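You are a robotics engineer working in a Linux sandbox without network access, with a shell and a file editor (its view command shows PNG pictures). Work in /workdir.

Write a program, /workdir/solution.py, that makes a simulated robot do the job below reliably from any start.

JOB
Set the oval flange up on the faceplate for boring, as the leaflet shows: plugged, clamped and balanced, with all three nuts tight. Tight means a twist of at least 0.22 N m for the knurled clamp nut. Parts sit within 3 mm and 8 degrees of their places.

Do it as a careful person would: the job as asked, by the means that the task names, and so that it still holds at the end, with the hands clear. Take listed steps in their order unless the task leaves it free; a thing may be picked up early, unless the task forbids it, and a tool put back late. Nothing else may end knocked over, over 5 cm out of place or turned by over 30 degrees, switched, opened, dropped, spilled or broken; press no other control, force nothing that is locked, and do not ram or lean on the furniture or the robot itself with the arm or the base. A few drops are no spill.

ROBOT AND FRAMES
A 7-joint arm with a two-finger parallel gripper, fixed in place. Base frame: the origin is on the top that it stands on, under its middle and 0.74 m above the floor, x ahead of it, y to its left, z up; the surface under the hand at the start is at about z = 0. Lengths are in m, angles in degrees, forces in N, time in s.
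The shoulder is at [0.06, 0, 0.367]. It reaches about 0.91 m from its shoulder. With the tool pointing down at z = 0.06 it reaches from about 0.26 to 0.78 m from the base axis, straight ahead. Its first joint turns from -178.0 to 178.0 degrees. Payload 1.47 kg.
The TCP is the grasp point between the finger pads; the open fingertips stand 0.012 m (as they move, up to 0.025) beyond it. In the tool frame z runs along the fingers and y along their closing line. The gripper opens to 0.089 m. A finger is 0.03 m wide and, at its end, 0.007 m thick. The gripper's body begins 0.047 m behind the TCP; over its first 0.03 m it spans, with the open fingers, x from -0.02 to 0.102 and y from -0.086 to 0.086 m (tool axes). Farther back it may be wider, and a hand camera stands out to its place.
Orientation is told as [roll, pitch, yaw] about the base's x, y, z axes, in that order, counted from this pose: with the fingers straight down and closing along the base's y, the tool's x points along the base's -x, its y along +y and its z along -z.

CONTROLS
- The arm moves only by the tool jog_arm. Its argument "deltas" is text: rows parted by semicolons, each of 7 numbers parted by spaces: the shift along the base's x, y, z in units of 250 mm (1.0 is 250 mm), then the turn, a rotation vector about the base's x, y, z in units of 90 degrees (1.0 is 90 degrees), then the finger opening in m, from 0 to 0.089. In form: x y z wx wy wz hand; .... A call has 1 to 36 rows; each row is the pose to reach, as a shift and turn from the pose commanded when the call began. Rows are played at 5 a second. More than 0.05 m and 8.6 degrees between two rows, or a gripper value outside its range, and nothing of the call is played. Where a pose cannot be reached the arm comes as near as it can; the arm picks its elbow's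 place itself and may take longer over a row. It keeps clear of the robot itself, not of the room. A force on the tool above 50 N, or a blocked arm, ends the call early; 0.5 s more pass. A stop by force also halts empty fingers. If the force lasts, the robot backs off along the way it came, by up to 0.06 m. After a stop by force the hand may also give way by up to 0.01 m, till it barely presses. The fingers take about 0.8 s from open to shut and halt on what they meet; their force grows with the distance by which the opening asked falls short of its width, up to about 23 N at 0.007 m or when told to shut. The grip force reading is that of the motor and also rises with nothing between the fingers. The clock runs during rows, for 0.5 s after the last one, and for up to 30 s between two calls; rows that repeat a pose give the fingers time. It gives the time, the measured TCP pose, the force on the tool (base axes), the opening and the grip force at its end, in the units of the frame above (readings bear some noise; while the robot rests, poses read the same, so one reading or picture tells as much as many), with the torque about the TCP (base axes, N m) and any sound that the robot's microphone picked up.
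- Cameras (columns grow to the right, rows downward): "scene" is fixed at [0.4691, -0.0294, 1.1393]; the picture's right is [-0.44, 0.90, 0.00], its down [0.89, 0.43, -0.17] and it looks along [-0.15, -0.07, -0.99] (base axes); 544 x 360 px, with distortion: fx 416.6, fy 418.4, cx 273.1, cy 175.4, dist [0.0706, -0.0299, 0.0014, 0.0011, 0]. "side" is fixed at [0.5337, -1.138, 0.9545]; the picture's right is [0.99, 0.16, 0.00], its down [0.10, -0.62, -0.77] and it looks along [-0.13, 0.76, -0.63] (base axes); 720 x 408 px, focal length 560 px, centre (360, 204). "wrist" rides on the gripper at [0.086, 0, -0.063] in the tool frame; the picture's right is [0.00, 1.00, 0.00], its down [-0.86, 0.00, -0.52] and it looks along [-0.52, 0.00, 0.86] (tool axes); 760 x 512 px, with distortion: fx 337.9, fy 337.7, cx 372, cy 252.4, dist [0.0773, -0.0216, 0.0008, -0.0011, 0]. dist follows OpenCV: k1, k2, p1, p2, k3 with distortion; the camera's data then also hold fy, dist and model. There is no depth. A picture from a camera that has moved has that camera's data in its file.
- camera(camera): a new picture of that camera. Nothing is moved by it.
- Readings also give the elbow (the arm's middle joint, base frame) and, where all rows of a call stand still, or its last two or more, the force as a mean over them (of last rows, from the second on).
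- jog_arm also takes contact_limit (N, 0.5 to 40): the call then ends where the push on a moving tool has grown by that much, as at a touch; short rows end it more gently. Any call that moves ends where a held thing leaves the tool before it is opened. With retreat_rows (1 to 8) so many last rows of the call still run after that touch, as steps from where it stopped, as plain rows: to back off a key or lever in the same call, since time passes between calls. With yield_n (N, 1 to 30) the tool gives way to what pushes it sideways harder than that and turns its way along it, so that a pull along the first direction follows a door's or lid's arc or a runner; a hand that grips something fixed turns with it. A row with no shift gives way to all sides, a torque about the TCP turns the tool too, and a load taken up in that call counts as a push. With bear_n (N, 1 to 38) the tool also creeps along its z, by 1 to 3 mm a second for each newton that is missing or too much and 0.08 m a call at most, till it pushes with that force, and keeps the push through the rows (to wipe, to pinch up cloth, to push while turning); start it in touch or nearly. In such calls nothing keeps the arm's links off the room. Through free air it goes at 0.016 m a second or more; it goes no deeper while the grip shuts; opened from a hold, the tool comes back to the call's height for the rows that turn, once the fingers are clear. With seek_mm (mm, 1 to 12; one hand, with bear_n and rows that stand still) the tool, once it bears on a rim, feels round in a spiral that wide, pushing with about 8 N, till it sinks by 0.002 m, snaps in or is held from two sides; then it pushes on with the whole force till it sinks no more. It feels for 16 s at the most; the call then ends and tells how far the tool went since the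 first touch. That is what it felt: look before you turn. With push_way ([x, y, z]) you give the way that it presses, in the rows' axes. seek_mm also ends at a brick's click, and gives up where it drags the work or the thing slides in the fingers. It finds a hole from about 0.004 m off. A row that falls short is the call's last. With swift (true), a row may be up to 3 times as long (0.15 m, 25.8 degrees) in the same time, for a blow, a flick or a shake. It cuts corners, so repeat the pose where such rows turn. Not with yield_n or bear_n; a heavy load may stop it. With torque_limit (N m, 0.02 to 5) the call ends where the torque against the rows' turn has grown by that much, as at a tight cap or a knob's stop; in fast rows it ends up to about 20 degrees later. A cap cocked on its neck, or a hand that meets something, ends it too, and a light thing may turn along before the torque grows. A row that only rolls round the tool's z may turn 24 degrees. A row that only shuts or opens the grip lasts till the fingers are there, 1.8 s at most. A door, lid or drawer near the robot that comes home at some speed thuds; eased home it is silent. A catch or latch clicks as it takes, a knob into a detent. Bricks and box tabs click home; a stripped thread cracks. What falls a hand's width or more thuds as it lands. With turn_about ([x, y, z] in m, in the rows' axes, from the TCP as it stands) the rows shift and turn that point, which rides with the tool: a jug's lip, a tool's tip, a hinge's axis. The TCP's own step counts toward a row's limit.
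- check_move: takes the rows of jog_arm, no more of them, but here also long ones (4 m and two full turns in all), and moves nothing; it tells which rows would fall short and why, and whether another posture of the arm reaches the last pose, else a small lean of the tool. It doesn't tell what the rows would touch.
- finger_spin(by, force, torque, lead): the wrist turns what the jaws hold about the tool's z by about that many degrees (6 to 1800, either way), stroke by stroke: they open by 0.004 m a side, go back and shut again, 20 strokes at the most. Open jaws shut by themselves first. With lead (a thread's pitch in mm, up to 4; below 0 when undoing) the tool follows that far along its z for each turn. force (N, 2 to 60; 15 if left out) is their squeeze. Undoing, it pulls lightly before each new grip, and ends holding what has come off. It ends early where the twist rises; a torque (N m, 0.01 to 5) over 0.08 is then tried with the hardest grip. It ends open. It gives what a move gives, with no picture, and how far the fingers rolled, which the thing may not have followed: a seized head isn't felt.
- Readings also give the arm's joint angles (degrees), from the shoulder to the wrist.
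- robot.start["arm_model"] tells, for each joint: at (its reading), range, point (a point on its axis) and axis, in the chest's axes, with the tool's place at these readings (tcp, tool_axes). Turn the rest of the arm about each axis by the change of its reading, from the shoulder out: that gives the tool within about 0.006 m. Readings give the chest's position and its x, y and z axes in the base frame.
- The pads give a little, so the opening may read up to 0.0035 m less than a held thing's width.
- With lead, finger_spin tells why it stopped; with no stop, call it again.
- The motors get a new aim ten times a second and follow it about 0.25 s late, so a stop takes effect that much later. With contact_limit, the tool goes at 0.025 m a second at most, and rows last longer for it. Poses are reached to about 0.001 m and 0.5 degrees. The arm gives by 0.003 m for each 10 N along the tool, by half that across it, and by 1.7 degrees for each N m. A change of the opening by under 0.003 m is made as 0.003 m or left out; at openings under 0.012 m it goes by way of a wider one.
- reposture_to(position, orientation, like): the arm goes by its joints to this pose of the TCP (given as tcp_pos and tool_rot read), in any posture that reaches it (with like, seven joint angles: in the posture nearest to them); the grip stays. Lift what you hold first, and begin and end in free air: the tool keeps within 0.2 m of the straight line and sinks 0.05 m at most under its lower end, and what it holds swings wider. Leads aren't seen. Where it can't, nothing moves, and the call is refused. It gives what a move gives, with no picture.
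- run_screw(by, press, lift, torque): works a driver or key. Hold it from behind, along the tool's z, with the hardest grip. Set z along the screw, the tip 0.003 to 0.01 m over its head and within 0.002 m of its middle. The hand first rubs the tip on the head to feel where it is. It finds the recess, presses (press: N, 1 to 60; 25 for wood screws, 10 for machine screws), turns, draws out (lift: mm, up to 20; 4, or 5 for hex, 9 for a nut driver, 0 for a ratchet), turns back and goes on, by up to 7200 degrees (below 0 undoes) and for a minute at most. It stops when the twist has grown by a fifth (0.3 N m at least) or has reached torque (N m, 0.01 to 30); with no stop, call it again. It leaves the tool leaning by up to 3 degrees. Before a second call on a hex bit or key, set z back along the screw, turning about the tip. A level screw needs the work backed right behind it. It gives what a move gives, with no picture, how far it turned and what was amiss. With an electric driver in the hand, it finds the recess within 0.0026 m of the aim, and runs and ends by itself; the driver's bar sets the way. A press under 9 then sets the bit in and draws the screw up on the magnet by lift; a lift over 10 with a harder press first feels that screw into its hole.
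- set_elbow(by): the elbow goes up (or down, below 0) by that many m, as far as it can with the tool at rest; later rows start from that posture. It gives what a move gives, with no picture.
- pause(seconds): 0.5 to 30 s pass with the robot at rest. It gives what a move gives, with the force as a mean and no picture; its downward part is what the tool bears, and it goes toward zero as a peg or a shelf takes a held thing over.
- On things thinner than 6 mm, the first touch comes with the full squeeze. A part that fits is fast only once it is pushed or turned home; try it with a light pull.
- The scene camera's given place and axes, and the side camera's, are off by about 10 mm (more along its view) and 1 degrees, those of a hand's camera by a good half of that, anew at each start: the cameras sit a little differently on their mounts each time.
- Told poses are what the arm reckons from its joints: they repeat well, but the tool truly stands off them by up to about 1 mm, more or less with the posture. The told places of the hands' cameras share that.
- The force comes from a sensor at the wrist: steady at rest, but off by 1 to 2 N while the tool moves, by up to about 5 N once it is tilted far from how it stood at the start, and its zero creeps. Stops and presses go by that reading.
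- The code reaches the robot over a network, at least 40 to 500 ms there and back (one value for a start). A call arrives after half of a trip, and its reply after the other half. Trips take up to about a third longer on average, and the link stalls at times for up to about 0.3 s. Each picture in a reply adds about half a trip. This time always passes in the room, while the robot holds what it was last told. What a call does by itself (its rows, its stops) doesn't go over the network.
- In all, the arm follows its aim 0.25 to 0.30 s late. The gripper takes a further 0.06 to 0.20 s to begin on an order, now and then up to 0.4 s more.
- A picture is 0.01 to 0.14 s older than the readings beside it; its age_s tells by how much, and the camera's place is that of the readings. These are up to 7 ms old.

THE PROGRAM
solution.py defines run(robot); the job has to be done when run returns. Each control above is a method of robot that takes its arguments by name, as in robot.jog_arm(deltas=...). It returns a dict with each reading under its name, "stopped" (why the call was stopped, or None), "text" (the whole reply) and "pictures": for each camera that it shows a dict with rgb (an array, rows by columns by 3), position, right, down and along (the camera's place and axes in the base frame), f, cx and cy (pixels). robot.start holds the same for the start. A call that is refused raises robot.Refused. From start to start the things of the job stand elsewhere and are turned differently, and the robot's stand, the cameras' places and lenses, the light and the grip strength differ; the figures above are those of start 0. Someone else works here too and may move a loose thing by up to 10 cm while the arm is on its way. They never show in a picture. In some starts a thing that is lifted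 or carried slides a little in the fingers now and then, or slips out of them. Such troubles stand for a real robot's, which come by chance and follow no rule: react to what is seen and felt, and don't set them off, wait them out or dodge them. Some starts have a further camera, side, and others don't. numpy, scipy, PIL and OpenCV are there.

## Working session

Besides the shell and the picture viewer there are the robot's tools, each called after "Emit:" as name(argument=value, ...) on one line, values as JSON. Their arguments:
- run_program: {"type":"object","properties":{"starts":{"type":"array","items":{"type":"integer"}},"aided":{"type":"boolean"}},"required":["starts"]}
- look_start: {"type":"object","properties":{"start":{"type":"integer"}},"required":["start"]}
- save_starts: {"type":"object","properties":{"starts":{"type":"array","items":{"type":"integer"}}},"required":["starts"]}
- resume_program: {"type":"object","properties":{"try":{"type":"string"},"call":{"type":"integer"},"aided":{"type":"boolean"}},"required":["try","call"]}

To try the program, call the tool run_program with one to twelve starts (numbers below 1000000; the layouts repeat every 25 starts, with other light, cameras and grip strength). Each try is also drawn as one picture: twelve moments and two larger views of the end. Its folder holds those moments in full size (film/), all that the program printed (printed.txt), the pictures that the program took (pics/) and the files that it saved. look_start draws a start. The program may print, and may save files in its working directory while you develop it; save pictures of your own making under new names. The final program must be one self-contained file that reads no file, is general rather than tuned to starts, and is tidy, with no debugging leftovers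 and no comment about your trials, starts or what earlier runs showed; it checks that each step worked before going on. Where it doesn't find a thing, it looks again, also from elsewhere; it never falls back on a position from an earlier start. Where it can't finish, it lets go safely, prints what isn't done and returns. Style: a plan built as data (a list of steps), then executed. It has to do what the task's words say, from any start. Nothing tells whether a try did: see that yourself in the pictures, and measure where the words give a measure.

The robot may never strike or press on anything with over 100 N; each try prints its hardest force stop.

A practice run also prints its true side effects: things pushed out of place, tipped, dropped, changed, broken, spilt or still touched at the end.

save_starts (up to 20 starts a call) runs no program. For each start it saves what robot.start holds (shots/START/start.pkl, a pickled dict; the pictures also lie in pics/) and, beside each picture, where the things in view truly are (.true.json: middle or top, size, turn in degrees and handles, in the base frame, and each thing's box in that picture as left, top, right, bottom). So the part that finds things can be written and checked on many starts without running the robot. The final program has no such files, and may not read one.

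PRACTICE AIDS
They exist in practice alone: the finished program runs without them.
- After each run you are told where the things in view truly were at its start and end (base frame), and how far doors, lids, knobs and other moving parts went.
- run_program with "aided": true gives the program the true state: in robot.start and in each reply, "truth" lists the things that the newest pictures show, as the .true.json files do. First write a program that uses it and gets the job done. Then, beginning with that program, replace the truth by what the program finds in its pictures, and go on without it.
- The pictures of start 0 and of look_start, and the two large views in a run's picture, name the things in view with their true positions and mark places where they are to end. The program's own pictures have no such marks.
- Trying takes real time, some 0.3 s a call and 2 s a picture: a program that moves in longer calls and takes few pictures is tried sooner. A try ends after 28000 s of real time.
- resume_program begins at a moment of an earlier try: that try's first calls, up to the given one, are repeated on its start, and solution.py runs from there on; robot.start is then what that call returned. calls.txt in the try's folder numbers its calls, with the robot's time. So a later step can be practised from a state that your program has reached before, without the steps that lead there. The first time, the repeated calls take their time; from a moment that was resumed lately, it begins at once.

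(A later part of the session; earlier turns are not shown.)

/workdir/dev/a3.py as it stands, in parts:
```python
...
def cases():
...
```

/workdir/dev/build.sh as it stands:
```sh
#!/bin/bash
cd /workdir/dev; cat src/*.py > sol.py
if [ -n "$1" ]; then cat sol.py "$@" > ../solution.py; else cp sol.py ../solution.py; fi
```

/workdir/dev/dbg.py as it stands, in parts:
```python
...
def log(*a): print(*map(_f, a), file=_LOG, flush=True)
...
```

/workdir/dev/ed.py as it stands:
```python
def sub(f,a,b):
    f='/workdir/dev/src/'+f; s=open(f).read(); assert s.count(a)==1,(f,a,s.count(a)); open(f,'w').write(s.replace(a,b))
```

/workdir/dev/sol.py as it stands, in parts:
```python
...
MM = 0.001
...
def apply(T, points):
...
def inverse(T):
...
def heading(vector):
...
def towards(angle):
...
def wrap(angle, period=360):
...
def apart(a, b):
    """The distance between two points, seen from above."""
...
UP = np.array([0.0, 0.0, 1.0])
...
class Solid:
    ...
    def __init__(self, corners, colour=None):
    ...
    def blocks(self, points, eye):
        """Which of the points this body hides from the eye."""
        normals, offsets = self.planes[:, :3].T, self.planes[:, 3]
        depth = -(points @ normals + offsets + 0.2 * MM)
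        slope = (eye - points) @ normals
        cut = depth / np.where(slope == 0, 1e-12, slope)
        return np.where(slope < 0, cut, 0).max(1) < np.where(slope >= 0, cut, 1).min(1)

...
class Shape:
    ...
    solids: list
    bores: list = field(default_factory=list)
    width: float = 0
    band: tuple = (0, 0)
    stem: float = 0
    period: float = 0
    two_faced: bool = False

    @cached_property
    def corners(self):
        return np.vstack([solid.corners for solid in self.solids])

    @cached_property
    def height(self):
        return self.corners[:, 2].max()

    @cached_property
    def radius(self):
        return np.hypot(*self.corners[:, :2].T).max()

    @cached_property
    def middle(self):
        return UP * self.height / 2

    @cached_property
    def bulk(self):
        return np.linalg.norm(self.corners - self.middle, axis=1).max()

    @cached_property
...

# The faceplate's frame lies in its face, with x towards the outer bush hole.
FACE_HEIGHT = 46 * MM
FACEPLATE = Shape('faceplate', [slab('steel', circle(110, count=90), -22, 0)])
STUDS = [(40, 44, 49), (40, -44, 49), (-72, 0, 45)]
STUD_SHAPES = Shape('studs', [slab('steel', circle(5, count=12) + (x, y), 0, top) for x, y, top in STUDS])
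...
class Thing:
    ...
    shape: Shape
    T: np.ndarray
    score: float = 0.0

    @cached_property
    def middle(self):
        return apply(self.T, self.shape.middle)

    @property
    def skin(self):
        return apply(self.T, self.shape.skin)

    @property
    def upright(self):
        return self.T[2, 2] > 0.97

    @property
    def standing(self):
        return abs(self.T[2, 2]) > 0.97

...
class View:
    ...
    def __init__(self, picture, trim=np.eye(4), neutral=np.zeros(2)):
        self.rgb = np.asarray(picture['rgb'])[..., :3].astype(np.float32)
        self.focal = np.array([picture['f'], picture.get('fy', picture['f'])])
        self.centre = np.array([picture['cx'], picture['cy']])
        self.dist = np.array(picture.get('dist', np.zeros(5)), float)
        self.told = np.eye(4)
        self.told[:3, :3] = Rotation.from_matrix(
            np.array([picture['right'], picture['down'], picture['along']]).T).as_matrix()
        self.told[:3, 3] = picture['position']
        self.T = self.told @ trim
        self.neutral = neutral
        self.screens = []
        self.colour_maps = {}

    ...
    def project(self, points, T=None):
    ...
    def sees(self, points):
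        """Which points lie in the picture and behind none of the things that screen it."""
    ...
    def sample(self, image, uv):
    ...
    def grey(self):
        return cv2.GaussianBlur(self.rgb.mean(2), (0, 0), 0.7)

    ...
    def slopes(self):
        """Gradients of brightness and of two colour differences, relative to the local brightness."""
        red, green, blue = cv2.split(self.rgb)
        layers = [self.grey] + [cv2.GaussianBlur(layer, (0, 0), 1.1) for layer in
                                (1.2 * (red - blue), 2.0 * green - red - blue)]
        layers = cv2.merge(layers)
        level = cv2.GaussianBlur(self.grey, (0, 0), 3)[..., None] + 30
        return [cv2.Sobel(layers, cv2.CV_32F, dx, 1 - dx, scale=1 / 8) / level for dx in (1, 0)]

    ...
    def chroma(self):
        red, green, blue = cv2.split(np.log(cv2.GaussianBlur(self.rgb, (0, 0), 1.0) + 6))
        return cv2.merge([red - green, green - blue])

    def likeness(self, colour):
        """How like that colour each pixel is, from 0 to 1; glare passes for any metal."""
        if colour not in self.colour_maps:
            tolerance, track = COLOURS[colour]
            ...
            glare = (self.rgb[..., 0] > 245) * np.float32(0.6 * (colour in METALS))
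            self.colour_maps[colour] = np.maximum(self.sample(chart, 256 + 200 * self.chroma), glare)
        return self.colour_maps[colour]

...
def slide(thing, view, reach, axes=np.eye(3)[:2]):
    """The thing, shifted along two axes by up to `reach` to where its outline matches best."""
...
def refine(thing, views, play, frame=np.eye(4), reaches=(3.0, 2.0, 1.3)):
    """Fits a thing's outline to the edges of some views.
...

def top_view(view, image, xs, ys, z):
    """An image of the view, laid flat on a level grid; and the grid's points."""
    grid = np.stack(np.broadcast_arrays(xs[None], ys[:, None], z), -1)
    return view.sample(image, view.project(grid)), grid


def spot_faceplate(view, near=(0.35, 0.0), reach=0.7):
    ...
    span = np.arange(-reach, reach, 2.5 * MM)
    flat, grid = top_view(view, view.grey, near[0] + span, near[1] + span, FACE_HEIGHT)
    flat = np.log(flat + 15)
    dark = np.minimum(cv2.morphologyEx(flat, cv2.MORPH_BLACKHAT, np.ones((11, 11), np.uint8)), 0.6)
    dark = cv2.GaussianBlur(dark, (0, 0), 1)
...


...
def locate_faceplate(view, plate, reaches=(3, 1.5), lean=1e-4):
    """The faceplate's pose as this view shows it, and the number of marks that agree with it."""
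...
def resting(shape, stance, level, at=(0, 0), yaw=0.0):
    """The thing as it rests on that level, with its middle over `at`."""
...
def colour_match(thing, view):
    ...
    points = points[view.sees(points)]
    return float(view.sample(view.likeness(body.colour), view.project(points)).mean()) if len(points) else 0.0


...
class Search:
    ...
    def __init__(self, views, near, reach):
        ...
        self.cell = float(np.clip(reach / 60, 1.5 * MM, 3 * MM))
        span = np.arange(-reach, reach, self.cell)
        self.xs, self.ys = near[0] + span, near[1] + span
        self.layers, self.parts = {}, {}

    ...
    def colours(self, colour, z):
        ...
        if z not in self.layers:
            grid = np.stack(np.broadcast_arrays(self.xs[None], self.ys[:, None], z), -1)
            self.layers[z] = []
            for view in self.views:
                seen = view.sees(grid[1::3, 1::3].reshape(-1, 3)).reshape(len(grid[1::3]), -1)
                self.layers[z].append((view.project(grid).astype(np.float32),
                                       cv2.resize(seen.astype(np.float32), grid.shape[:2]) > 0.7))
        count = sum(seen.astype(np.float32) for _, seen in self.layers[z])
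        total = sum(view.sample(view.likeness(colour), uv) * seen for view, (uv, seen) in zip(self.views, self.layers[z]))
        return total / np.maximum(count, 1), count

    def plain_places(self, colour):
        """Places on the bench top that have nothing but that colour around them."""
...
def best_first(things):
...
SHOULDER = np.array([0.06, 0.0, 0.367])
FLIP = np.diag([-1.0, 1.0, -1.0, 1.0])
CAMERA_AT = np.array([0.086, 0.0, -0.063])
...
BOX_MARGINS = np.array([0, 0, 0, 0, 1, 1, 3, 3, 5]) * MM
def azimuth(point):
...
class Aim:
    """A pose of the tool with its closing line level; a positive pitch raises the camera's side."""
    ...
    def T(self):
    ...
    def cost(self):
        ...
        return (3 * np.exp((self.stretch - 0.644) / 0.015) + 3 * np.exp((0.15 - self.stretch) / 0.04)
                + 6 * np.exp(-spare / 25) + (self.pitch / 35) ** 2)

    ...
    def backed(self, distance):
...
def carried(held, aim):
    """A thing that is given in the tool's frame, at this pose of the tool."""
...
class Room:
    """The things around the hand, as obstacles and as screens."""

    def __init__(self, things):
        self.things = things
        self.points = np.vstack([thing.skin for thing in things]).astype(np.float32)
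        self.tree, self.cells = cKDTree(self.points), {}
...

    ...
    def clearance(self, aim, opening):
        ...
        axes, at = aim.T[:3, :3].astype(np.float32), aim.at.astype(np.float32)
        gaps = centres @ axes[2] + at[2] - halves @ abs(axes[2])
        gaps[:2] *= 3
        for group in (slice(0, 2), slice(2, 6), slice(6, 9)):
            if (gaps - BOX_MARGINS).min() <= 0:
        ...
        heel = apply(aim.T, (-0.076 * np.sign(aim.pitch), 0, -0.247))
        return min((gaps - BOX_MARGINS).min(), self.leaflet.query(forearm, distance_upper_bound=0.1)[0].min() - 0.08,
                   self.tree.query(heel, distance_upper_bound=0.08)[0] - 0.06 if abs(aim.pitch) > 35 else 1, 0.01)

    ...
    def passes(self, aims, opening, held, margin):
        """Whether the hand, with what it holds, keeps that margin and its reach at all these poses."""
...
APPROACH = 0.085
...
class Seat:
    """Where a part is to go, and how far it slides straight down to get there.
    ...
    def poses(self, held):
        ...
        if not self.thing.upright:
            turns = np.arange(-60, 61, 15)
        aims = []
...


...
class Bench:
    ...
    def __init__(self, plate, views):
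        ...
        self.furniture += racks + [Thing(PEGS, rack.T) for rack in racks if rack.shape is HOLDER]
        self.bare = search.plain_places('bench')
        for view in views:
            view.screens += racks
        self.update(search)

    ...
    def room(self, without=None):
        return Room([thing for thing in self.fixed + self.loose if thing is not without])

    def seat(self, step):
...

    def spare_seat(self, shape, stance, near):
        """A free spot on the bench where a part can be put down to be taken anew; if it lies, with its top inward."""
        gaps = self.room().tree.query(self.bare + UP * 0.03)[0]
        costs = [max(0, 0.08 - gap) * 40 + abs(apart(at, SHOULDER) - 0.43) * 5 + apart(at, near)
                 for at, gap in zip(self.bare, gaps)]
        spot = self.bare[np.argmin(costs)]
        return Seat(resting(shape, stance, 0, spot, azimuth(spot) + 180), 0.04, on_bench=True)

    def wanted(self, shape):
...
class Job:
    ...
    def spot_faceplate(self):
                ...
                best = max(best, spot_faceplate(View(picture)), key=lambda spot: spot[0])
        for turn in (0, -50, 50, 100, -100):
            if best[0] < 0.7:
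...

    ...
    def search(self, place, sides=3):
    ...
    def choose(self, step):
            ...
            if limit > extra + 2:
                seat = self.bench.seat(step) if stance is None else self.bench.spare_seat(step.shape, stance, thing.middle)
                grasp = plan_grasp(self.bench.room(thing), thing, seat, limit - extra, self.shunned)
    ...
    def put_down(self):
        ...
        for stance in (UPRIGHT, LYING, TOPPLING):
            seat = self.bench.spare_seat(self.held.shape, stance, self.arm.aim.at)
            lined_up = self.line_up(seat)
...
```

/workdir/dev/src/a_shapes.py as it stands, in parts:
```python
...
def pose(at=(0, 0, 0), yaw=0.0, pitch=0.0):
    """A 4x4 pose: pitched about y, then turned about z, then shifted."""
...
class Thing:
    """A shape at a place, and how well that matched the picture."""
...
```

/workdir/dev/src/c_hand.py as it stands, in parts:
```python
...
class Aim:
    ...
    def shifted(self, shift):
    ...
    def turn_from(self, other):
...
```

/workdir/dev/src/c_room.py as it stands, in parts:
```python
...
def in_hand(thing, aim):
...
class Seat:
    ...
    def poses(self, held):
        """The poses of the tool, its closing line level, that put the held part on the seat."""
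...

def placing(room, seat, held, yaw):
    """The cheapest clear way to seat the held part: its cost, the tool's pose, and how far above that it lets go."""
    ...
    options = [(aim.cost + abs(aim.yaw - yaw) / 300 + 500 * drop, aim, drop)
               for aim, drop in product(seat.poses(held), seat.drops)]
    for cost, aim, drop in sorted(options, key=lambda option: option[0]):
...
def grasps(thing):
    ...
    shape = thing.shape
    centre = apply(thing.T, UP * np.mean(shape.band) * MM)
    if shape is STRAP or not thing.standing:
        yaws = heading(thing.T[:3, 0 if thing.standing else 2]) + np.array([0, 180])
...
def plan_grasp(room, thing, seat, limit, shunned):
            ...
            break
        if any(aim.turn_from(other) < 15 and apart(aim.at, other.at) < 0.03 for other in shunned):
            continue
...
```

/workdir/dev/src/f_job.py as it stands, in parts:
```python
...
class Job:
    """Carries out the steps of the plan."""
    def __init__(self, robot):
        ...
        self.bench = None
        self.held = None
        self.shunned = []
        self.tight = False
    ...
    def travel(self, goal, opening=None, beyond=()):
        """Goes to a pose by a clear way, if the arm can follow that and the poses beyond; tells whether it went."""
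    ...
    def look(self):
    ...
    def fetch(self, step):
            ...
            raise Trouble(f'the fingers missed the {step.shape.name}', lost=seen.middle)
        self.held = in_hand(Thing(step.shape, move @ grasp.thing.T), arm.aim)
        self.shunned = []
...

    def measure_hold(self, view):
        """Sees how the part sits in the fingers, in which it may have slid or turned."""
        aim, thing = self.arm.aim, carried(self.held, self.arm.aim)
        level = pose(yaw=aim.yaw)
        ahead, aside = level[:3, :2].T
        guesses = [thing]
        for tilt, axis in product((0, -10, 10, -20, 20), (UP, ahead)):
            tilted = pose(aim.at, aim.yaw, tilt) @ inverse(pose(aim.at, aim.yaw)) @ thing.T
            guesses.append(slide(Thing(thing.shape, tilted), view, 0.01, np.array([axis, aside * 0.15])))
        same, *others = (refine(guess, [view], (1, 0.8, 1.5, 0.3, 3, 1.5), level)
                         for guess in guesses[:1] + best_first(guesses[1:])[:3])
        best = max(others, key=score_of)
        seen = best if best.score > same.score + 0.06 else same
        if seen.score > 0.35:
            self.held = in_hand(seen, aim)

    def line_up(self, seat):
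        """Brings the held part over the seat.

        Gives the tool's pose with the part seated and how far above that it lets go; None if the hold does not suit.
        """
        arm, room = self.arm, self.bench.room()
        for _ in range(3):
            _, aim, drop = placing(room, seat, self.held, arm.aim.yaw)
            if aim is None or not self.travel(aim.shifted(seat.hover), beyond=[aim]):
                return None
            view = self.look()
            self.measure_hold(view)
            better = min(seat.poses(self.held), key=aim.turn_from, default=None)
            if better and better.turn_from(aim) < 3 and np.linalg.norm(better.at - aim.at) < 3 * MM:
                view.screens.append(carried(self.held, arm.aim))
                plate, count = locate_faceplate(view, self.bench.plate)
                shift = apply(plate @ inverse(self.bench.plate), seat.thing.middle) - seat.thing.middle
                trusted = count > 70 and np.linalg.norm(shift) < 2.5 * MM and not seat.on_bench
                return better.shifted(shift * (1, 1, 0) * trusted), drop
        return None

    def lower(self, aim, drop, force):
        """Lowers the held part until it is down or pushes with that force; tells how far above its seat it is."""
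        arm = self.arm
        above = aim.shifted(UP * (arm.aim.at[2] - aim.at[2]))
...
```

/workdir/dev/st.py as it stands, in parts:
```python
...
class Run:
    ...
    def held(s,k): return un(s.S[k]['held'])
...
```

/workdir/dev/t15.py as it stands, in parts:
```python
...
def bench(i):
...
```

View /workdir/pics/m2.png

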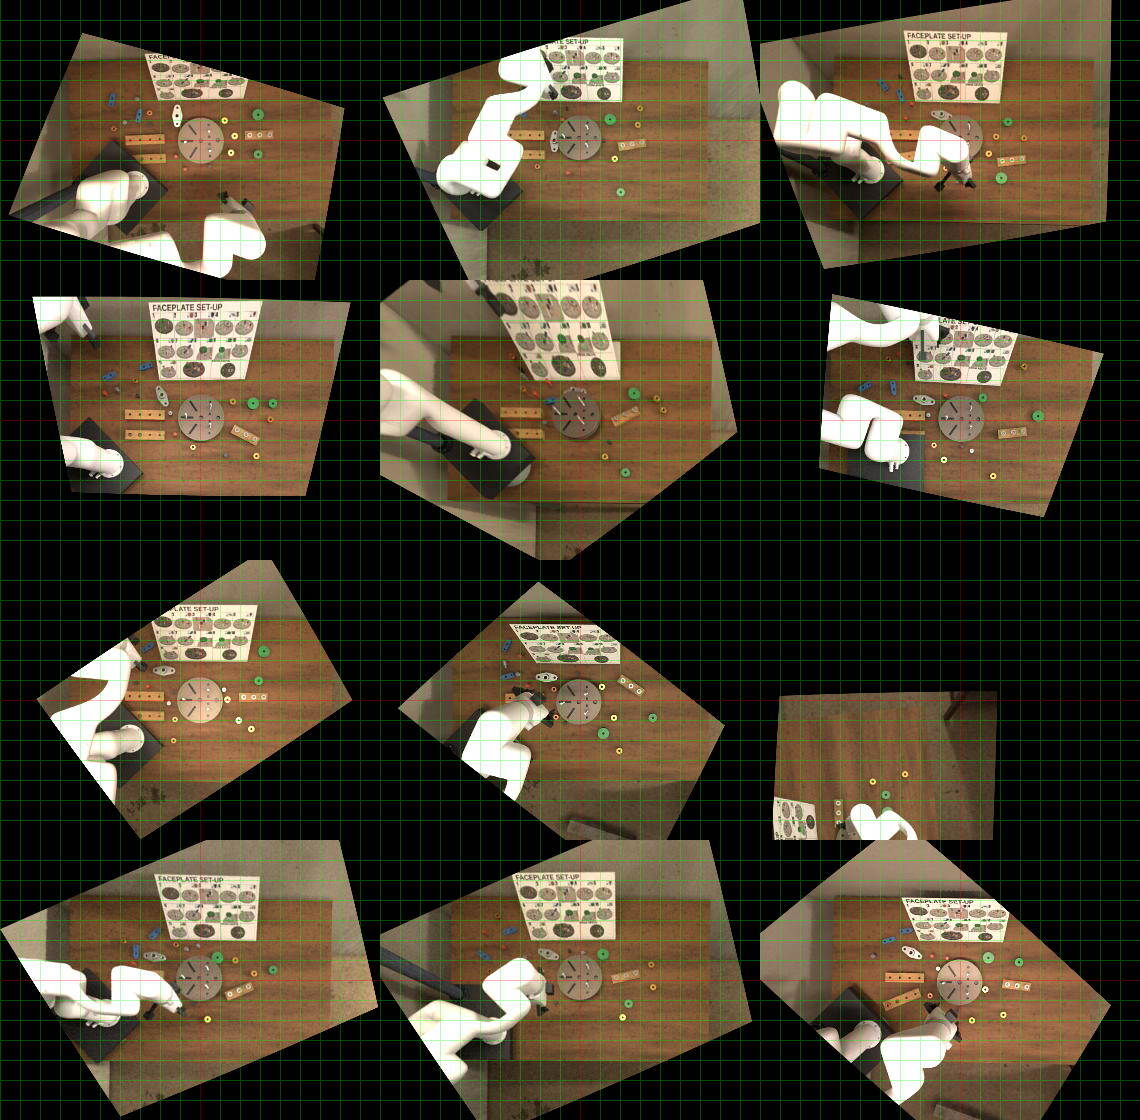

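```bash
cd /workdir/dev
cp -r src src_014; cat > e1.py <<'EOF'
from ed import sub
# ---- memory
sub('b_view.py',"np.asarray(picture['rgb'])[..., :3].astype(np.float32)","np.asarray(picture['rgb'])[..., :3]")
sub('b_view.py',"cv2.GaussianBlur(self.rgb.mean(2), (0, 0), 0.7)","cv2.GaussianBlur(np.float32(self.rgb).mean(2), (0, 0), 0.7)")
sub('b_view.py',"red, green, blue = cv2.split(self.rgb)","red, green, blue = cv2.split(np.float32(self.rgb))")
sub('b_view.py',"cv2.GaussianBlur(self.rgb, (0, 0), 1.0)","cv2.GaussianBlur(np.float32(self.rgb), (0, 0), 1.0)")
sub('b_view.py','''    def likeness(self, colour):
        """How like that colour each pixel is, from 0 to 1; glare passes for any metal."""''','''    def likeness(self, colour, uv):
        """How like that colour these pixels are, from 0 to 1; glare passes for any metal."""''')
sub('b_view.py','''np.maximum(self.sample(chart, 256 + 200 * self.chroma), glare)
        return self.colour_maps[colour]''','''np.uint8(255 * np.maximum(self.sample(chart, 256 + 200 * self.chroma), glare))
        return self.sample(self.colour_maps[colour], uv) / np.float32(255)''')
sub('b_xsearch.py',"view.sample(view.likeness(body.colour), view.project(points))","view.likeness(body.colour, view.project(points))")
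sub('b_xsearch.py','''        span = np.arange(-reach, reach, self.cell)
''','''        half = 3 * round(reach / self.cell / 3)
        span = np.arange(-half, half) * self.cell
''')
sub('b_xsearch.py','''            grid = np.stack(np.broadcast_arrays(self.xs[None], self.ys[:, None], z), -1)
            self.layers[z] = []
            for view in self.views:
                seen = view.sees(grid[1::3, 1::3].reshape(-1, 3)).reshape(len(grid[1::3]), -1)
                self.layers[z].append((view.project(grid).astype(np.float32),
                                       cv2.resize(seen.astype(np.float32), grid.shape[:2]) > 0.7))
        count = sum(seen.astype(np.float32) for _, seen in self.layers[z])
        total = sum(view.sample(view.likeness(colour), uv) * seen for view, (uv, seen) in zip(self.views, self.layers[z]))
        return total / np.maximum(count, 1), count
''','''            grid = level_grid(self.xs[1::3], self.ys[1::3], z)
            self.layers[z] = [(np.float32(view.project(grid)), view.sees(grid.reshape(-1, 3)).reshape(len(grid), -1))
                              for view in self.views]
        total, count = np.zeros((2, len(self.ys), len(self.xs)), np.float32)
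        for view, (uv, seen) in zip(self.views, self.layers[z]):
            seen = cv2.resize(np.float32(seen), total.shape) > 0.7
            total += view.likeness(colour, cv2.resize(uv, total.shape)) * seen
            count += seen
        return total / np.maximum(count, 1), count
''')
sub('b_view.py','''def top_view(view, image, xs, ys, z):
    """An image of the view, laid flat on a level grid; and the grid's points."""
    grid = np.stack(np.broadcast_arrays(xs[None], ys[:, None], z), -1)
    return view.sample(image, view.project(grid)), grid
''','''def level_grid(xs, ys, z):
    return np.stack(np.broadcast_arrays(xs[None], ys[:, None], z), -1)
''')
sub('b_view.py','''    flat, grid = top_view(view, view.grey, near[0] + span, near[1] + span, FACE_HEIGHT)
    flat = np.log(flat + 15)
''','''    grid = level_grid(near[0] + span, near[1] + span, FACE_HEIGHT)
    flat = np.log(view.sample(view.grey, view.project(grid)) + 15)
''')
# ---- wrist bend
sub('c_hand.py','''FLIP = np''','''UPPER_ARM, FOREARM, FOREARM_DROOP = 0.298, 0.351, 12.75
FLIP = np''')
sub('c_hand.py','''    @property
    def in_reach(self):
        return 0.15 < self.stretch < 0.644 and apart(self.wrist, SHOULDER) > 0.12
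''','''    @cached_property
    def slack(self):
        """How many degrees the tool could lean further outward before the wrist risks flipping over."""
        out, axis, reach = towards(azimuth(self.wrist)), self.T[:3, 2], self.wrist - SHOULDER
        cosine = (FOREARM ** 2 + self.stretch ** 2 - UPPER_ARM ** 2) / (2 * FOREARM * self.stretch)
        forearm = heading((reach @ out, reach[2])) - np.degrees(np.arccos(min(cosine, 1))) - FOREARM_DROOP
        aside = abs(out[0] * axis[1] - out[1] * axis[0])
        return wrap(forearm - heading((axis @ out, axis[2]))) + 25 - min(50 * aside, 30)

    @property
    def in_reach(self):
        return 0.15 < self.stretch < 0.644 and apart(self.wrist, SHOULDER) > 0.12 and self.slack > 0
''')
sub('c_hand.py','''+ 6 * np.exp(-spare / 25) + (self.pitch / 35) ** 2)''','''+ 6 * np.exp(-spare / 25) + 3 * np.exp(-self.slack / 10) + (self.pitch / 35) ** 2)''')
# ---- walls
sub('a_shapes.py','''STUDS = [''','''BENCH_SIZE = np.array([1.3, 0.8])
WALLS = np.array([[0, -1, 0, 0.42], [1, 0, 0, 0.7]])
STUDS = [''')
sub('a_shapes.py','''# The faceplate's frame lies in its face, with x towards the outer bush hole.''','''# The faceplate's frame lies in its face, with x towards the outer bush hole. It stands in the middle of
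# the bench, which has walls along two sides; these are given as planes in that frame.''')
sub('c_room.py','''    def __init__(self, things):
        self.things = things
''','''    def __init__(self, things, walls):
        self.things, self.planes = things, np.vstack([(0, 0, 1, 0), walls])
''')
sub('c_room.py','''        gaps = centres @ axes[2] + at[2] - halves @ abs(axes[2])
        gaps[:2] *= 3
''','''        normals, offsets = self.planes[:, :3].T, self.planes[:, 3]
        gaps = (apply(aim.T, centres) @ normals + offsets - halves @ abs(axes.T @ normals)).min(1)
        gaps[:2] *= 3
''')
sub('c_room.py','''        return min((gaps - BOX_MARGINS).min(), self.leaflet''','''        return min((gaps - BOX_MARGINS).min(), ([aim.wrist, aim.backed(0.247).at] @ normals + offsets).min() - 0.08,
                   self.leaflet''')
sub('e_job.py','''return Room([thing for thing in self.fixed + self.loose if thing is not without])''','''return Room([thing for thing in self.fixed + self.loose if thing is not without], WALLS @ inverse(self.plate))''')
sub('f_job.py',"for turn in (0, -50, 50, 100, -100):","for turn in (-15, -55, 25):")
# ---- spare seats
sub('e_job.py','''        self.bare = search.plain_places('bench')
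''','''        bare = search.plain_places('bench')
        self.bare = bare[(abs(apply(inverse(plate), bare)[:, :2]) < BENCH_SIZE / 2 - 0.11).all(1)]
''')
sub('e_job.py','''    def spare_seat(self, shape, stance, near):
        """A free spot on the bench where a part can be put down to be taken anew; if it lies, with its top inward."""
        gaps = self.room().tree.query(self.bare + UP * 0.03)[0]
        costs = [max(0, 0.08 - gap) * 40 + abs(apart(at, SHOULDER) - 0.43) * 5 + apart(at, near)
                 for at, gap in zip(self.bare, gaps)]
        spot = self.bare[np.argmin(costs)]
        return Seat(resting(shape, stance, 0, spot, azimuth(spot) + 180), 0.04, on_bench=True)
''','''    def spare_seat(self, thing, stance):
        """A free spot to put a part down and take it anew, with room for the hand to lean as far as righting it takes."""
        room = self.room(thing)
        gaps = room.tree.query(self.bare + UP * 0.03)[0]
        costs = [max(0, 0.08 - gap) * 40 + abs(apart(at, SHOULDER) - 0.45) * 3 + apart(at, thing.middle)
                 for at, gap in zip(self.bare, gaps)]
        options = [(spot, azimuth(spot) + side) for spot in self.bare[np.argsort(costs)] for side in (75, -75)]

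        def roomy(option):
            spot, top = option
            aims = [Aim(spot + 0.04 * UP, top + skew + turn, pitch).backed(back)
                    for skew in (-12, 12) for turn, pitch in ((0, 45), (180, -45)) for back in (0, APPROACH)]
            return room.passes(aims, thing.shape.width + 0.012, None, 4 * MM)

        spot, top = next(filter(roomy, options), options[0])
        return Seat(resting(thing.shape, stance, 0, spot, top), 0.04, on_bench=True)
''')
sub('c_room.py',"turns = np.arange(-60, 61, 15)","turns = (0, -10, 10)")
sub('f_job.py',"self.bench.spare_seat(step.shape, stance, thing.middle)","self.bench.spare_seat(thing, stance)")
sub('f_job.py',"self.bench.spare_seat(self.held.shape, stance, self.arm.aim.at)","self.bench.spare_seat(carried(self.held, self.arm.aim), stance)")
EOF
python3 e1.py; ./build.sh dbg.py wrap.py; cat t15.py; cat > a5.py <<'EOF'
from sol import *
import re,glob
# slack vs real joints for pitch-0 poses with small elbow swing
for l in list(open('/workdir/runs/014_start82/log.txt'))[::6]:
    m=re.search(r't\d+ \[(.*?)\] F.* q ((?:-?\d+ ){7})',l)
    if m:
        q=list(map(int,m[2].split())); p=np.array(m[1].split(),float)/1000
        if abs(q[2])<8: print(p,q,round(Aim(p,0,0).slack-25))
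EOF
python3 a5.py | head -20
```

```text
from tr import *
import time,sys
SH={s.name:s for s in list(globals().values()) if isinstance(s,Shape)}
def bench(i):
    p,f,l,bare=pickle.load(open(f'bench{i}.pkl','rb')); B=Bench.__new__(Bench); B.plate=p; B.bare=bare; B.fitted={}; B.missed=[]
    B.furniture=[Thing(SH[n],T) for n,T in f]; B.loose=[Thing(SH[n],T,s) for n,T,s in l if s>.5]; return B
def job(i):
    J=Job.__new__(Job); J.bench=bench(i); J.shunned=[]; J.held=None; return J
if __name__=='__main__':
  for i in map(int,sys.argv[1:]):
    J=job(i); B=J.bench; at=gaze(B.plate[:3,3],.25,azimuth(B.plate[:3,3])+300,0); out=[]; t0=time.time()
    for step in PLAN:
      for k in range(3):
        seat=B.seat(step); t1=time.time()
        g=J.choose(step)
        if g is None:
            L=[t for t in B.loose if t.shape is step.shape]
            out.append(f'{step.what} NONE{[t.middle.round(3) for t in L]}')
            if L: B.loose.remove(L[0])
            break
        t=g.thing; r1=B.room().route(at,g.aim.backed(APPROACH),g.opening,None); B.loose.remove(t)
        held=in_hand(t,g.aim); c,a,d=placing(B.room(),seat,held,g.aim.yaw); spare=''
        if a is None:
            for stance in (UPRIGHT,LYING,TOPPLING):
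                seat=B.spare_seat(t.shape,stance,t.middle); c,a,d=placing(B.room(),seat,held,g.aim.yaw)
                if a: break
            spare='>B'; th=carried(held,a); B.loose.append(resting(t.shape,stance,0,th.middle,heading(th.T[:3,1])-90 if stance==UPRIGHT else heading(th.T[:3,2])))
        r2=B.room().route(g.way_out[-1],a.shifted(seat.hover),t.shape.width,held); at=a.backed(.06)
        out.append('%s%s %.0f p%d%s%s%s'%(step.what.split()[-1][:3],spare,g.cost,g.aim.pitch,'' if r1 else ' R1!','' if r2 else ' R2!',' T%.0f'%(time.time()-t1) if time.time()-t1>3 else ''))
        if not spare: break
      B.fitted[step]=B.seat(step).thing
    print(i,'t%.0f'%(time.time()-t0),'|'.join(out),flush=True)
[ 0.5955 -0.069   0.3401] [-13, -2, 6, 127, 1, 30, -1] 68
[0.3033 0.2565 0.027 ] [38, 26, 4, 149, -21, 5, 94] 4
[ 0.4694 -0.1532  0.0951] [-25, 20, 4, 136, -3, 24, -63] 24
[ 0.4258 -0.0383  0.1258] [-1, 6, -5, 150, 1, 25, 38] 24
[ 0.4267 -0.0369  0.0693] [-2, 17, -3, 149, 4, 13, 36] 13
[ 0.6707 -0.4021  0.0275] [-32, 72, -3, 55, 5, 43, -6] 69
[ 0.7082 -0.2576  0.0892] [-18, 56, -5, 76, 7, 39, -6] 59
[ 0.7008 -0.1678  0.0892] [-14, 55, -1, 74, 1, 51, -5] 51
[ 0.4262 -0.0373  0.1265] [-5, 6, -1, 150, 0, 25, 9] 24
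[ 0.4257 -0.0377  0.0999] [-5, 11, -1, 151, -1, 18, 10] 19
[ 0.604  -0.1155  0.0293] [-10, 45, -2, 105, 2, 30, -4] 29
```

```bash
cd /workdir/dev; cat > e2.py <<'EOF'
from ed import sub
s=open('src/f_job.py').read()
a=s.index("    def measure_hold(self, view):"); b=s.index("    def lower(self, aim, drop, force):")
s=s[:a]+'''    def measure_hold(self, view):
        """Sees how the part sits in the fingers, in which it may have slid or turned.

        One view tells little of the distance, so the simpler account stands unless another is clearly better.
        """
        aim, thing = self.arm.aim, carried(self.held, self.arm.aim)
        level = pose(thing.band_middle, aim.yaw)
        ahead, aside = level[:3, :2].T
        tilted = [Thing(thing.shape, level @ pose(pitch=tilt) @ inverse(level) @ thing.T) for tilt in range(-30, 31, 10)]
        best = refine(thing, [view], (0.7, 0.8, 1.5, 0.3, 2, 1.5), level)
        for axis, play, doubt in ((UP, 0.2, 0.05), (ahead, 1, 0.1)):
            guesses = best_first(slide(guess, view, 0.008, np.array([axis, aside * 0.15])) for guess in tilted)
            other = max((refine(guess, [view], (play, 0.8, 1.5, 0.3, 3, 1.5), level) for guess in guesses[:3]), key=score_of)
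            best = other if other.score > best.score + doubt else best
        if best.score > 0.35:
            self.held = in_hand(best, aim)

    def line_up(self, seat):
        """Brings the held part over the seat.

        Gives the tool's pose with the part seated and how far above that it lets go; None if the hold does not suit.
        """
        arm, room, shunned = self.arm, self.bench.room(), []
        for _ in range(6):
            _, aim, drop = placing(room, seat, self.held, arm.aim.yaw, shunned)
            if aim is None:
                break
            if not self.travel(aim.shifted(seat.hover), beyond=[aim, aim.backed(0.06)]):
                shunned.append(aim)
                continue
            view = self.look()
            self.measure_hold(view)
            better = min(seat.poses(self.held), key=aim.turn_from, default=None)
            if better and better.turn_from(aim) < 3 and np.linalg.norm(better.at - aim.at) < 3 * MM:
                view.screens.append(carried(self.held, arm.aim))
                plate, count = locate_faceplate(view, self.bench.plate)
                shift = apply(plate @ inverse(self.bench.plate), seat.thing.middle) - seat.thing.middle
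                trusted = count > 70 and np.linalg.norm(shift) < 2.5 * MM and not seat.on_bench
                return better.shifted(shift * (1, 1, 0) * trusted), drop
        return None

'''+s[b:]
open('src/f_job.py','w').write(s)
sub('a_shapes.py','''    @property
    def skin(self):
        return apply(self.T, self.shape.skin)
''','''    @property
    def band_middle(self):
        return apply(self.T, UP * np.mean(self.shape.band) * MM)

    @property
    def skin(self):
        return apply(self.T, self.shape.skin)
''')
sub('c_room.py',"    centre = apply(thing.T, UP * np.mean(shape.band) * MM)\n","    centre = thing.band_middle\n")
sub('c_room.py',"def placing(room, seat, held, yaw):","def placing(room, seat, held, yaw, shunned=()):")
sub('c_room.py',"for aim, drop in product(seat.poses(held), seat.drops)]","for aim, drop in product(seat.poses(held), seat.drops) if not aim.among(shunned)]")
sub('c_room.py',"if any(aim.turn_from(other) < 15 and apart(aim.at, other.at) < 0.03 for other in shunned):","if aim.among(shunned):")
sub('c_hand.py','''    @property
    def twist(self):''','''    def among(self, others):
        return any(self.turn_from(other) < 20 and apart(self.at, other.at) < 0.03 for other in others)

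    @property
    def twist(self):''')
EOF
python3 e2.py; ./build.sh dbg.py wrap.py; cat > a6.py <<'EOF'
from a3 import *
import time
# in-hand estimator: believed pose as logged, and believed pose disturbed (so that truth looks slid / tilted)
rng=np.random.default_rng(0); E={}
def est(v,a,h):
    J=Job.__new__(Job); J.arm=type('A',(),{'aim':a}); J.held=h; J.measure_hold(v); return J.held
def tilt(h): return np.degrees(np.arctan2(h.T[0,2],-h.T[2,2]))
for n,(run,R,k) in enumerate(cases()):
    if n%int(sys.argv[1]): continue
    h=R.held(k); v=R.view(k); a=R.aim(k); m=est(v,a,h); name=h.shape.name
    d=(m.band_middle-h.band_middle)*1000; dt=wrap(tilt(m)-tilt(h))
    if np.abs(d).max()>1 or abs(dt)>2.5: print(run,k,name,'moved',d.round(1),round(dt),round(m.score,2))
    for kind,dz,tl in (('slid',2.5,0),('tilt',1.5,rng.choice([-15,15]))):
        th=carried(m,a); lv=pose(th.band_middle,a.yaw); hb=in_hand(Thing(h.shape,pose(UP*dz*MM)@lv@pose(pitch=tl)@inverse(lv)@th.T),a)
        r=est(v,a,hb); tr=carried(r,a); e=lv[:3,:3].T@(tr.T[:3,3]-th.T[:3,3])*1000
        E.setdefault((name,kind),[]).append((e[0],e[2],wrap(tilt(r)-tilt(m))))
for key in sorted(E): e=np.abs(E[key]); print(key,len(e),'mean',e.mean(0).round(1),'max',e.max(0).round(1))
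EOF
time python3 a6.py 1
```

```text
014_start59 63 clamp nut moved [ 0.3  0.1 -1.1] 1 0.77
014_start76 24 oval flange moved [-0.5 -0.2  1.2] -1 0.65
014_start76 37 heel post moved [ 0.  -0.1 -0. ] -9 0.67
014_start76 41 strap clamp moved [ 0.  -0.1  1.3] 0 0.84
014_start79 15 locating bush moved [ 0.1 -0.1  1.8] 1 0.82
014_start79 18 rest button moved [0.2 0.  1.3] 1 0.64
014_start79 36 heel post moved [ 0.  -0.4  0.4] -10 0.54
014_start79 54 clamp washer moved [-0.  -0.1  2. ] 1 0.54
014_start79 58 clamp washer moved [-0.1 -0.2 -1.2] 1 0.65
014_start79 80 clamp nut moved [0.1 0.1 3. ] 1 0.75
014_start80 30 locating plug moved [-0.1  0.2  2.3] -1 0.69
014_start80 37 heel post moved [-0.2  0.3 -1.1] 0 0.54
014_start80 40 strap clamp moved [-0.1  0.4  2.2] 0 0.9
014_start80 52 clamp washer moved [0.  0.3 2.5] 1 0.65
014_start83 27 locating plug moved [-0.2  0.7  2.7] -1 0.83
014_start83 43 strap clamp moved [-0.5  0.4 -1.1] 0 0.79
('clamp nut', 'slid') 19 mean [0.1 0.1 0.2] max [0.4 1.  0.8]
('clamp nut', 'tilt') 19 mean [0.6 0.3 2. ] max [ 3.2  1.6 14.9]
('clamp washer', 'slid') 20 mean [0.1 0.2 1.1] max [ 0.8  3.1 18. ]
('clamp washer', 'tilt') 20 mean [0.1 0.2 1.5] max [ 0.4  2.3 14.3]
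('heel post', 'slid') 15 mean [0.3 0.  0.8] max [3.8 0.4 9.5]
('heel post', 'tilt') 15 mean [1.1 0.2 2.9] max [2.1 0.4 5.5]
('large balance weight', 'slid') 6 mean [0. 0. 0.] max [0.  0.  0.1]
('large balance weight', 'tilt') 6 mean [0.  0.  0.2] max [0.1 0.1 0.3]
('locating bush', 'slid') 26 mean [0.1 0.  0.4] max [1.9 0.7 4.4]
('locating bush', 'tilt') 26 mean [0.5 0.4 1.8] max [0.9 0.6 3.3]
('locating plug', 'slid') 14 mean [1.4 0.4 3.1] max [16.4  3.4 31.2]
('locating plug', 'tilt') 14 mean [3.1 0.3 5.5] max [ 8.2  0.9 14.9]
('oval flange', 'slid') 6 mean [0.2 0.3 0.8] max [0.4 0.6 1.6]
('oval flange', 'tilt') 6 mean [1.  1.  2.3] max [1.3 1.3 3.5]
('rest button', 'slid') 18 mean [1.5 0.6 6. ] max [ 8.4  2.3 29.9]
('rest button', 'tilt') 18 mean [0.8 0.9 3.3] max [ 1.3  3.9 11.5]
('small balance weight', 'slid') 6 mean [0.  0.  0.1] max [0.1 0.2 0.1]
('small balance weight', 'tilt') 6 mean [0.1 0.1 0.6] max [0.2 0.2 1.6]
('strap clamp', 'slid') 12 mean [0. 0. 0.] max [0.1 0.1 0. ]
('strap clamp', 'tilt') 12 mean [0.5 1.2 2.5] max [1.3 2.4 4.9]
real	1m13.207s
user	1m12.249s
sys	0m0.732s
```

```bash
cd /workdir/dev; cat > e3.py <<'EOF'
from ed import sub
s=open('src/f_job.py').read()
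a=s.index("    def measure_hold(self, view):"); b=s.index("    def line_up(self, seat):")
s=s[:a]+'''    def measure_hold(self, view):
        """Sees how the part sits in the fingers: as it was grasped, slid down, tilted, or pushed any way.

        One view tells little of distance and tilt, so a simpler account stands unless another is clearly better.
        """
        aim, thing = self.arm.aim, carried(self.grasped, self.arm.aim)
        level = pose(thing.band_middle, aim.yaw)
        ahead, aside = level[:3, :2].T
        tilted = [Thing(thing.shape, level @ pose(pitch=tilt) @ inverse(level) @ thing.T) for tilt in range(-40, 41, 8)]
        best = refine(thing, [view], (0.7, 0.8, 1.5, 0.3, 1, 1.5), level)
        for guesses, axis, shift, tilt, doubt in (([thing], UP, 0.2, 1, 0.02), (tilted, UP, 0.3, 3, 0.13), (tilted, ahead, 1, 3, 0.13)):
            guesses = best_first(slide(guess, view, 0.006, np.array([axis, aside * 0.15])) for guess in guesses)
            other = max((refine(guess, [view], (shift, 0.8, 1.5, 0.3, tilt, 1.5), level) for guess in guesses[:3]), key=score_of)
            best = other if other.score > best.score + doubt else best
        if best.score > 0.35:
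            self.held = in_hand(best, aim)

'''+s[b:]
open('src/f_job.py','w').write(s)
sub('f_job.py',"        self.held = in_hand(Thing(step.shape, move @ grasp.thing.T), arm.aim)","        self.held = self.grasped = in_hand(Thing(step.shape, move @ grasp.thing.T), arm.aim)")
sub('f_job.py',"        self.held = None\n        self.shunned","        self.held = self.grasped = None\n        self.shunned")
EOF
python3 e3.py; ./build.sh dbg.py wrap.py; sed -i 's/J.held=h; J.measure_hold/J.held=J.grasped=h; J.measure_hold/' a6.py a2.py; time python3 a6.py 1
```

```text
014_start59 63 clamp nut moved [ 0.4  0.1 -1.2] 1 0.77
014_start76 24 oval flange moved [-0.3 -0.2  1.6] 0 0.63
014_start76 37 heel post moved [-0.  -0.1  0.1] -9 0.68
014_start76 41 strap clamp moved [ 0.1 -0.1  1.3] 0 0.84
014_start79 15 locating bush moved [ 0.1 -0.1  1.8] 0 0.81
014_start79 18 rest button moved [0.2 0.  1.4] 0 0.63
014_start79 54 clamp washer moved [-0.  -0.1  1.9] 0 0.53
014_start79 58 clamp washer moved [-0.1 -0.2 -1.2] 0 0.64
014_start79 80 clamp nut moved [0.1 0.1 3. ] 0 0.76
014_start80 30 locating plug moved [-0.1  0.2  2.3] 0 0.68
014_start80 37 heel post moved [-0.2  0.3 -1.1] 0 0.54
014_start80 40 strap clamp moved [-0.1  0.4  2.2] 0 0.9
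014_start80 52 clamp washer moved [0.  0.3 2.5] 0 0.65
014_start83 27 locating plug moved [-0.1  0.6  2.6] 0 0.84
014_start83 43 strap clamp moved [-0.5  0.4 -1.2] 0 0.79
('clamp nut', 'slid') 19 mean [0.  0.1 0.1] max [0.4 0.8 0.3]
('clamp nut', 'tilt') 19 mean [0.5 0.2 2.2] max [ 3.2  1.7 15. ]
('clamp washer', 'slid') 20 mean [0.  0.  0.1] max [0.  0.  0.3]
('clamp washer', 'tilt') 20 mean [0.2 0.5 3.5] max [ 0.6  2.3 14.9]
('heel post', 'slid') 15 mean [0.  0.  0.1] max [0.1 0.1 0.2]
('heel post', 'tilt') 15 mean [0.6 0.  1.6] max [ 6.   0.1 15.1]
('large balance weight', 'slid') 6 mean [0. 0. 0.] max [0.  0.  0.1]
('large balance weight', 'tilt') 6 mean [0.1 0.1 0.2] max [0.2 0.2 0.5]
('locating bush', 'slid') 26 mean [0.  0.  0.1] max [0.1 0.  0.4]
('locating bush', 'tilt') 26 mean [0.4 0.2 1.2] max [1.7 0.7 3.8]
('locating plug', 'slid') 14 mean [0.1 0.  0.2] max [0.1 0.1 0.3]
('locating plug', 'tilt') 14 mean [0.8 0.4 2. ] max [ 8.3  2.4 14.9]
('oval flange', 'slid') 6 mean [0.1 0.2 0.2] max [0.1 0.5 0.4]
('oval flange', 'tilt') 6 mean [0.5 0.4 1.5] max [1.1 1.  2.8]
('rest button', 'slid') 18 mean [0.1 0.2 0.3] max [0.1 1.1 0.4]
('rest button', 'tilt') 18 mean [1.7 0.8 6.5] max [ 8.7  3.6 30.7]
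('small balance weight', 'slid') 6 mean [0.  0.  0.1] max [0.1 0.2 0.1]
('small balance weight', 'tilt') 6 mean [0.4 0.1 2.8] max [ 1.7  0.3 14.9]
('strap clamp', 'slid') 12 mean [0. 0. 0.] max [0.  0.1 0.1]
('strap clamp', 'tilt') 12 mean [0.1 0.1 0.1] max [0.1 0.1 0.1]
real	1m37.261s
user	1m36.909s
sys	0m0.739s
```

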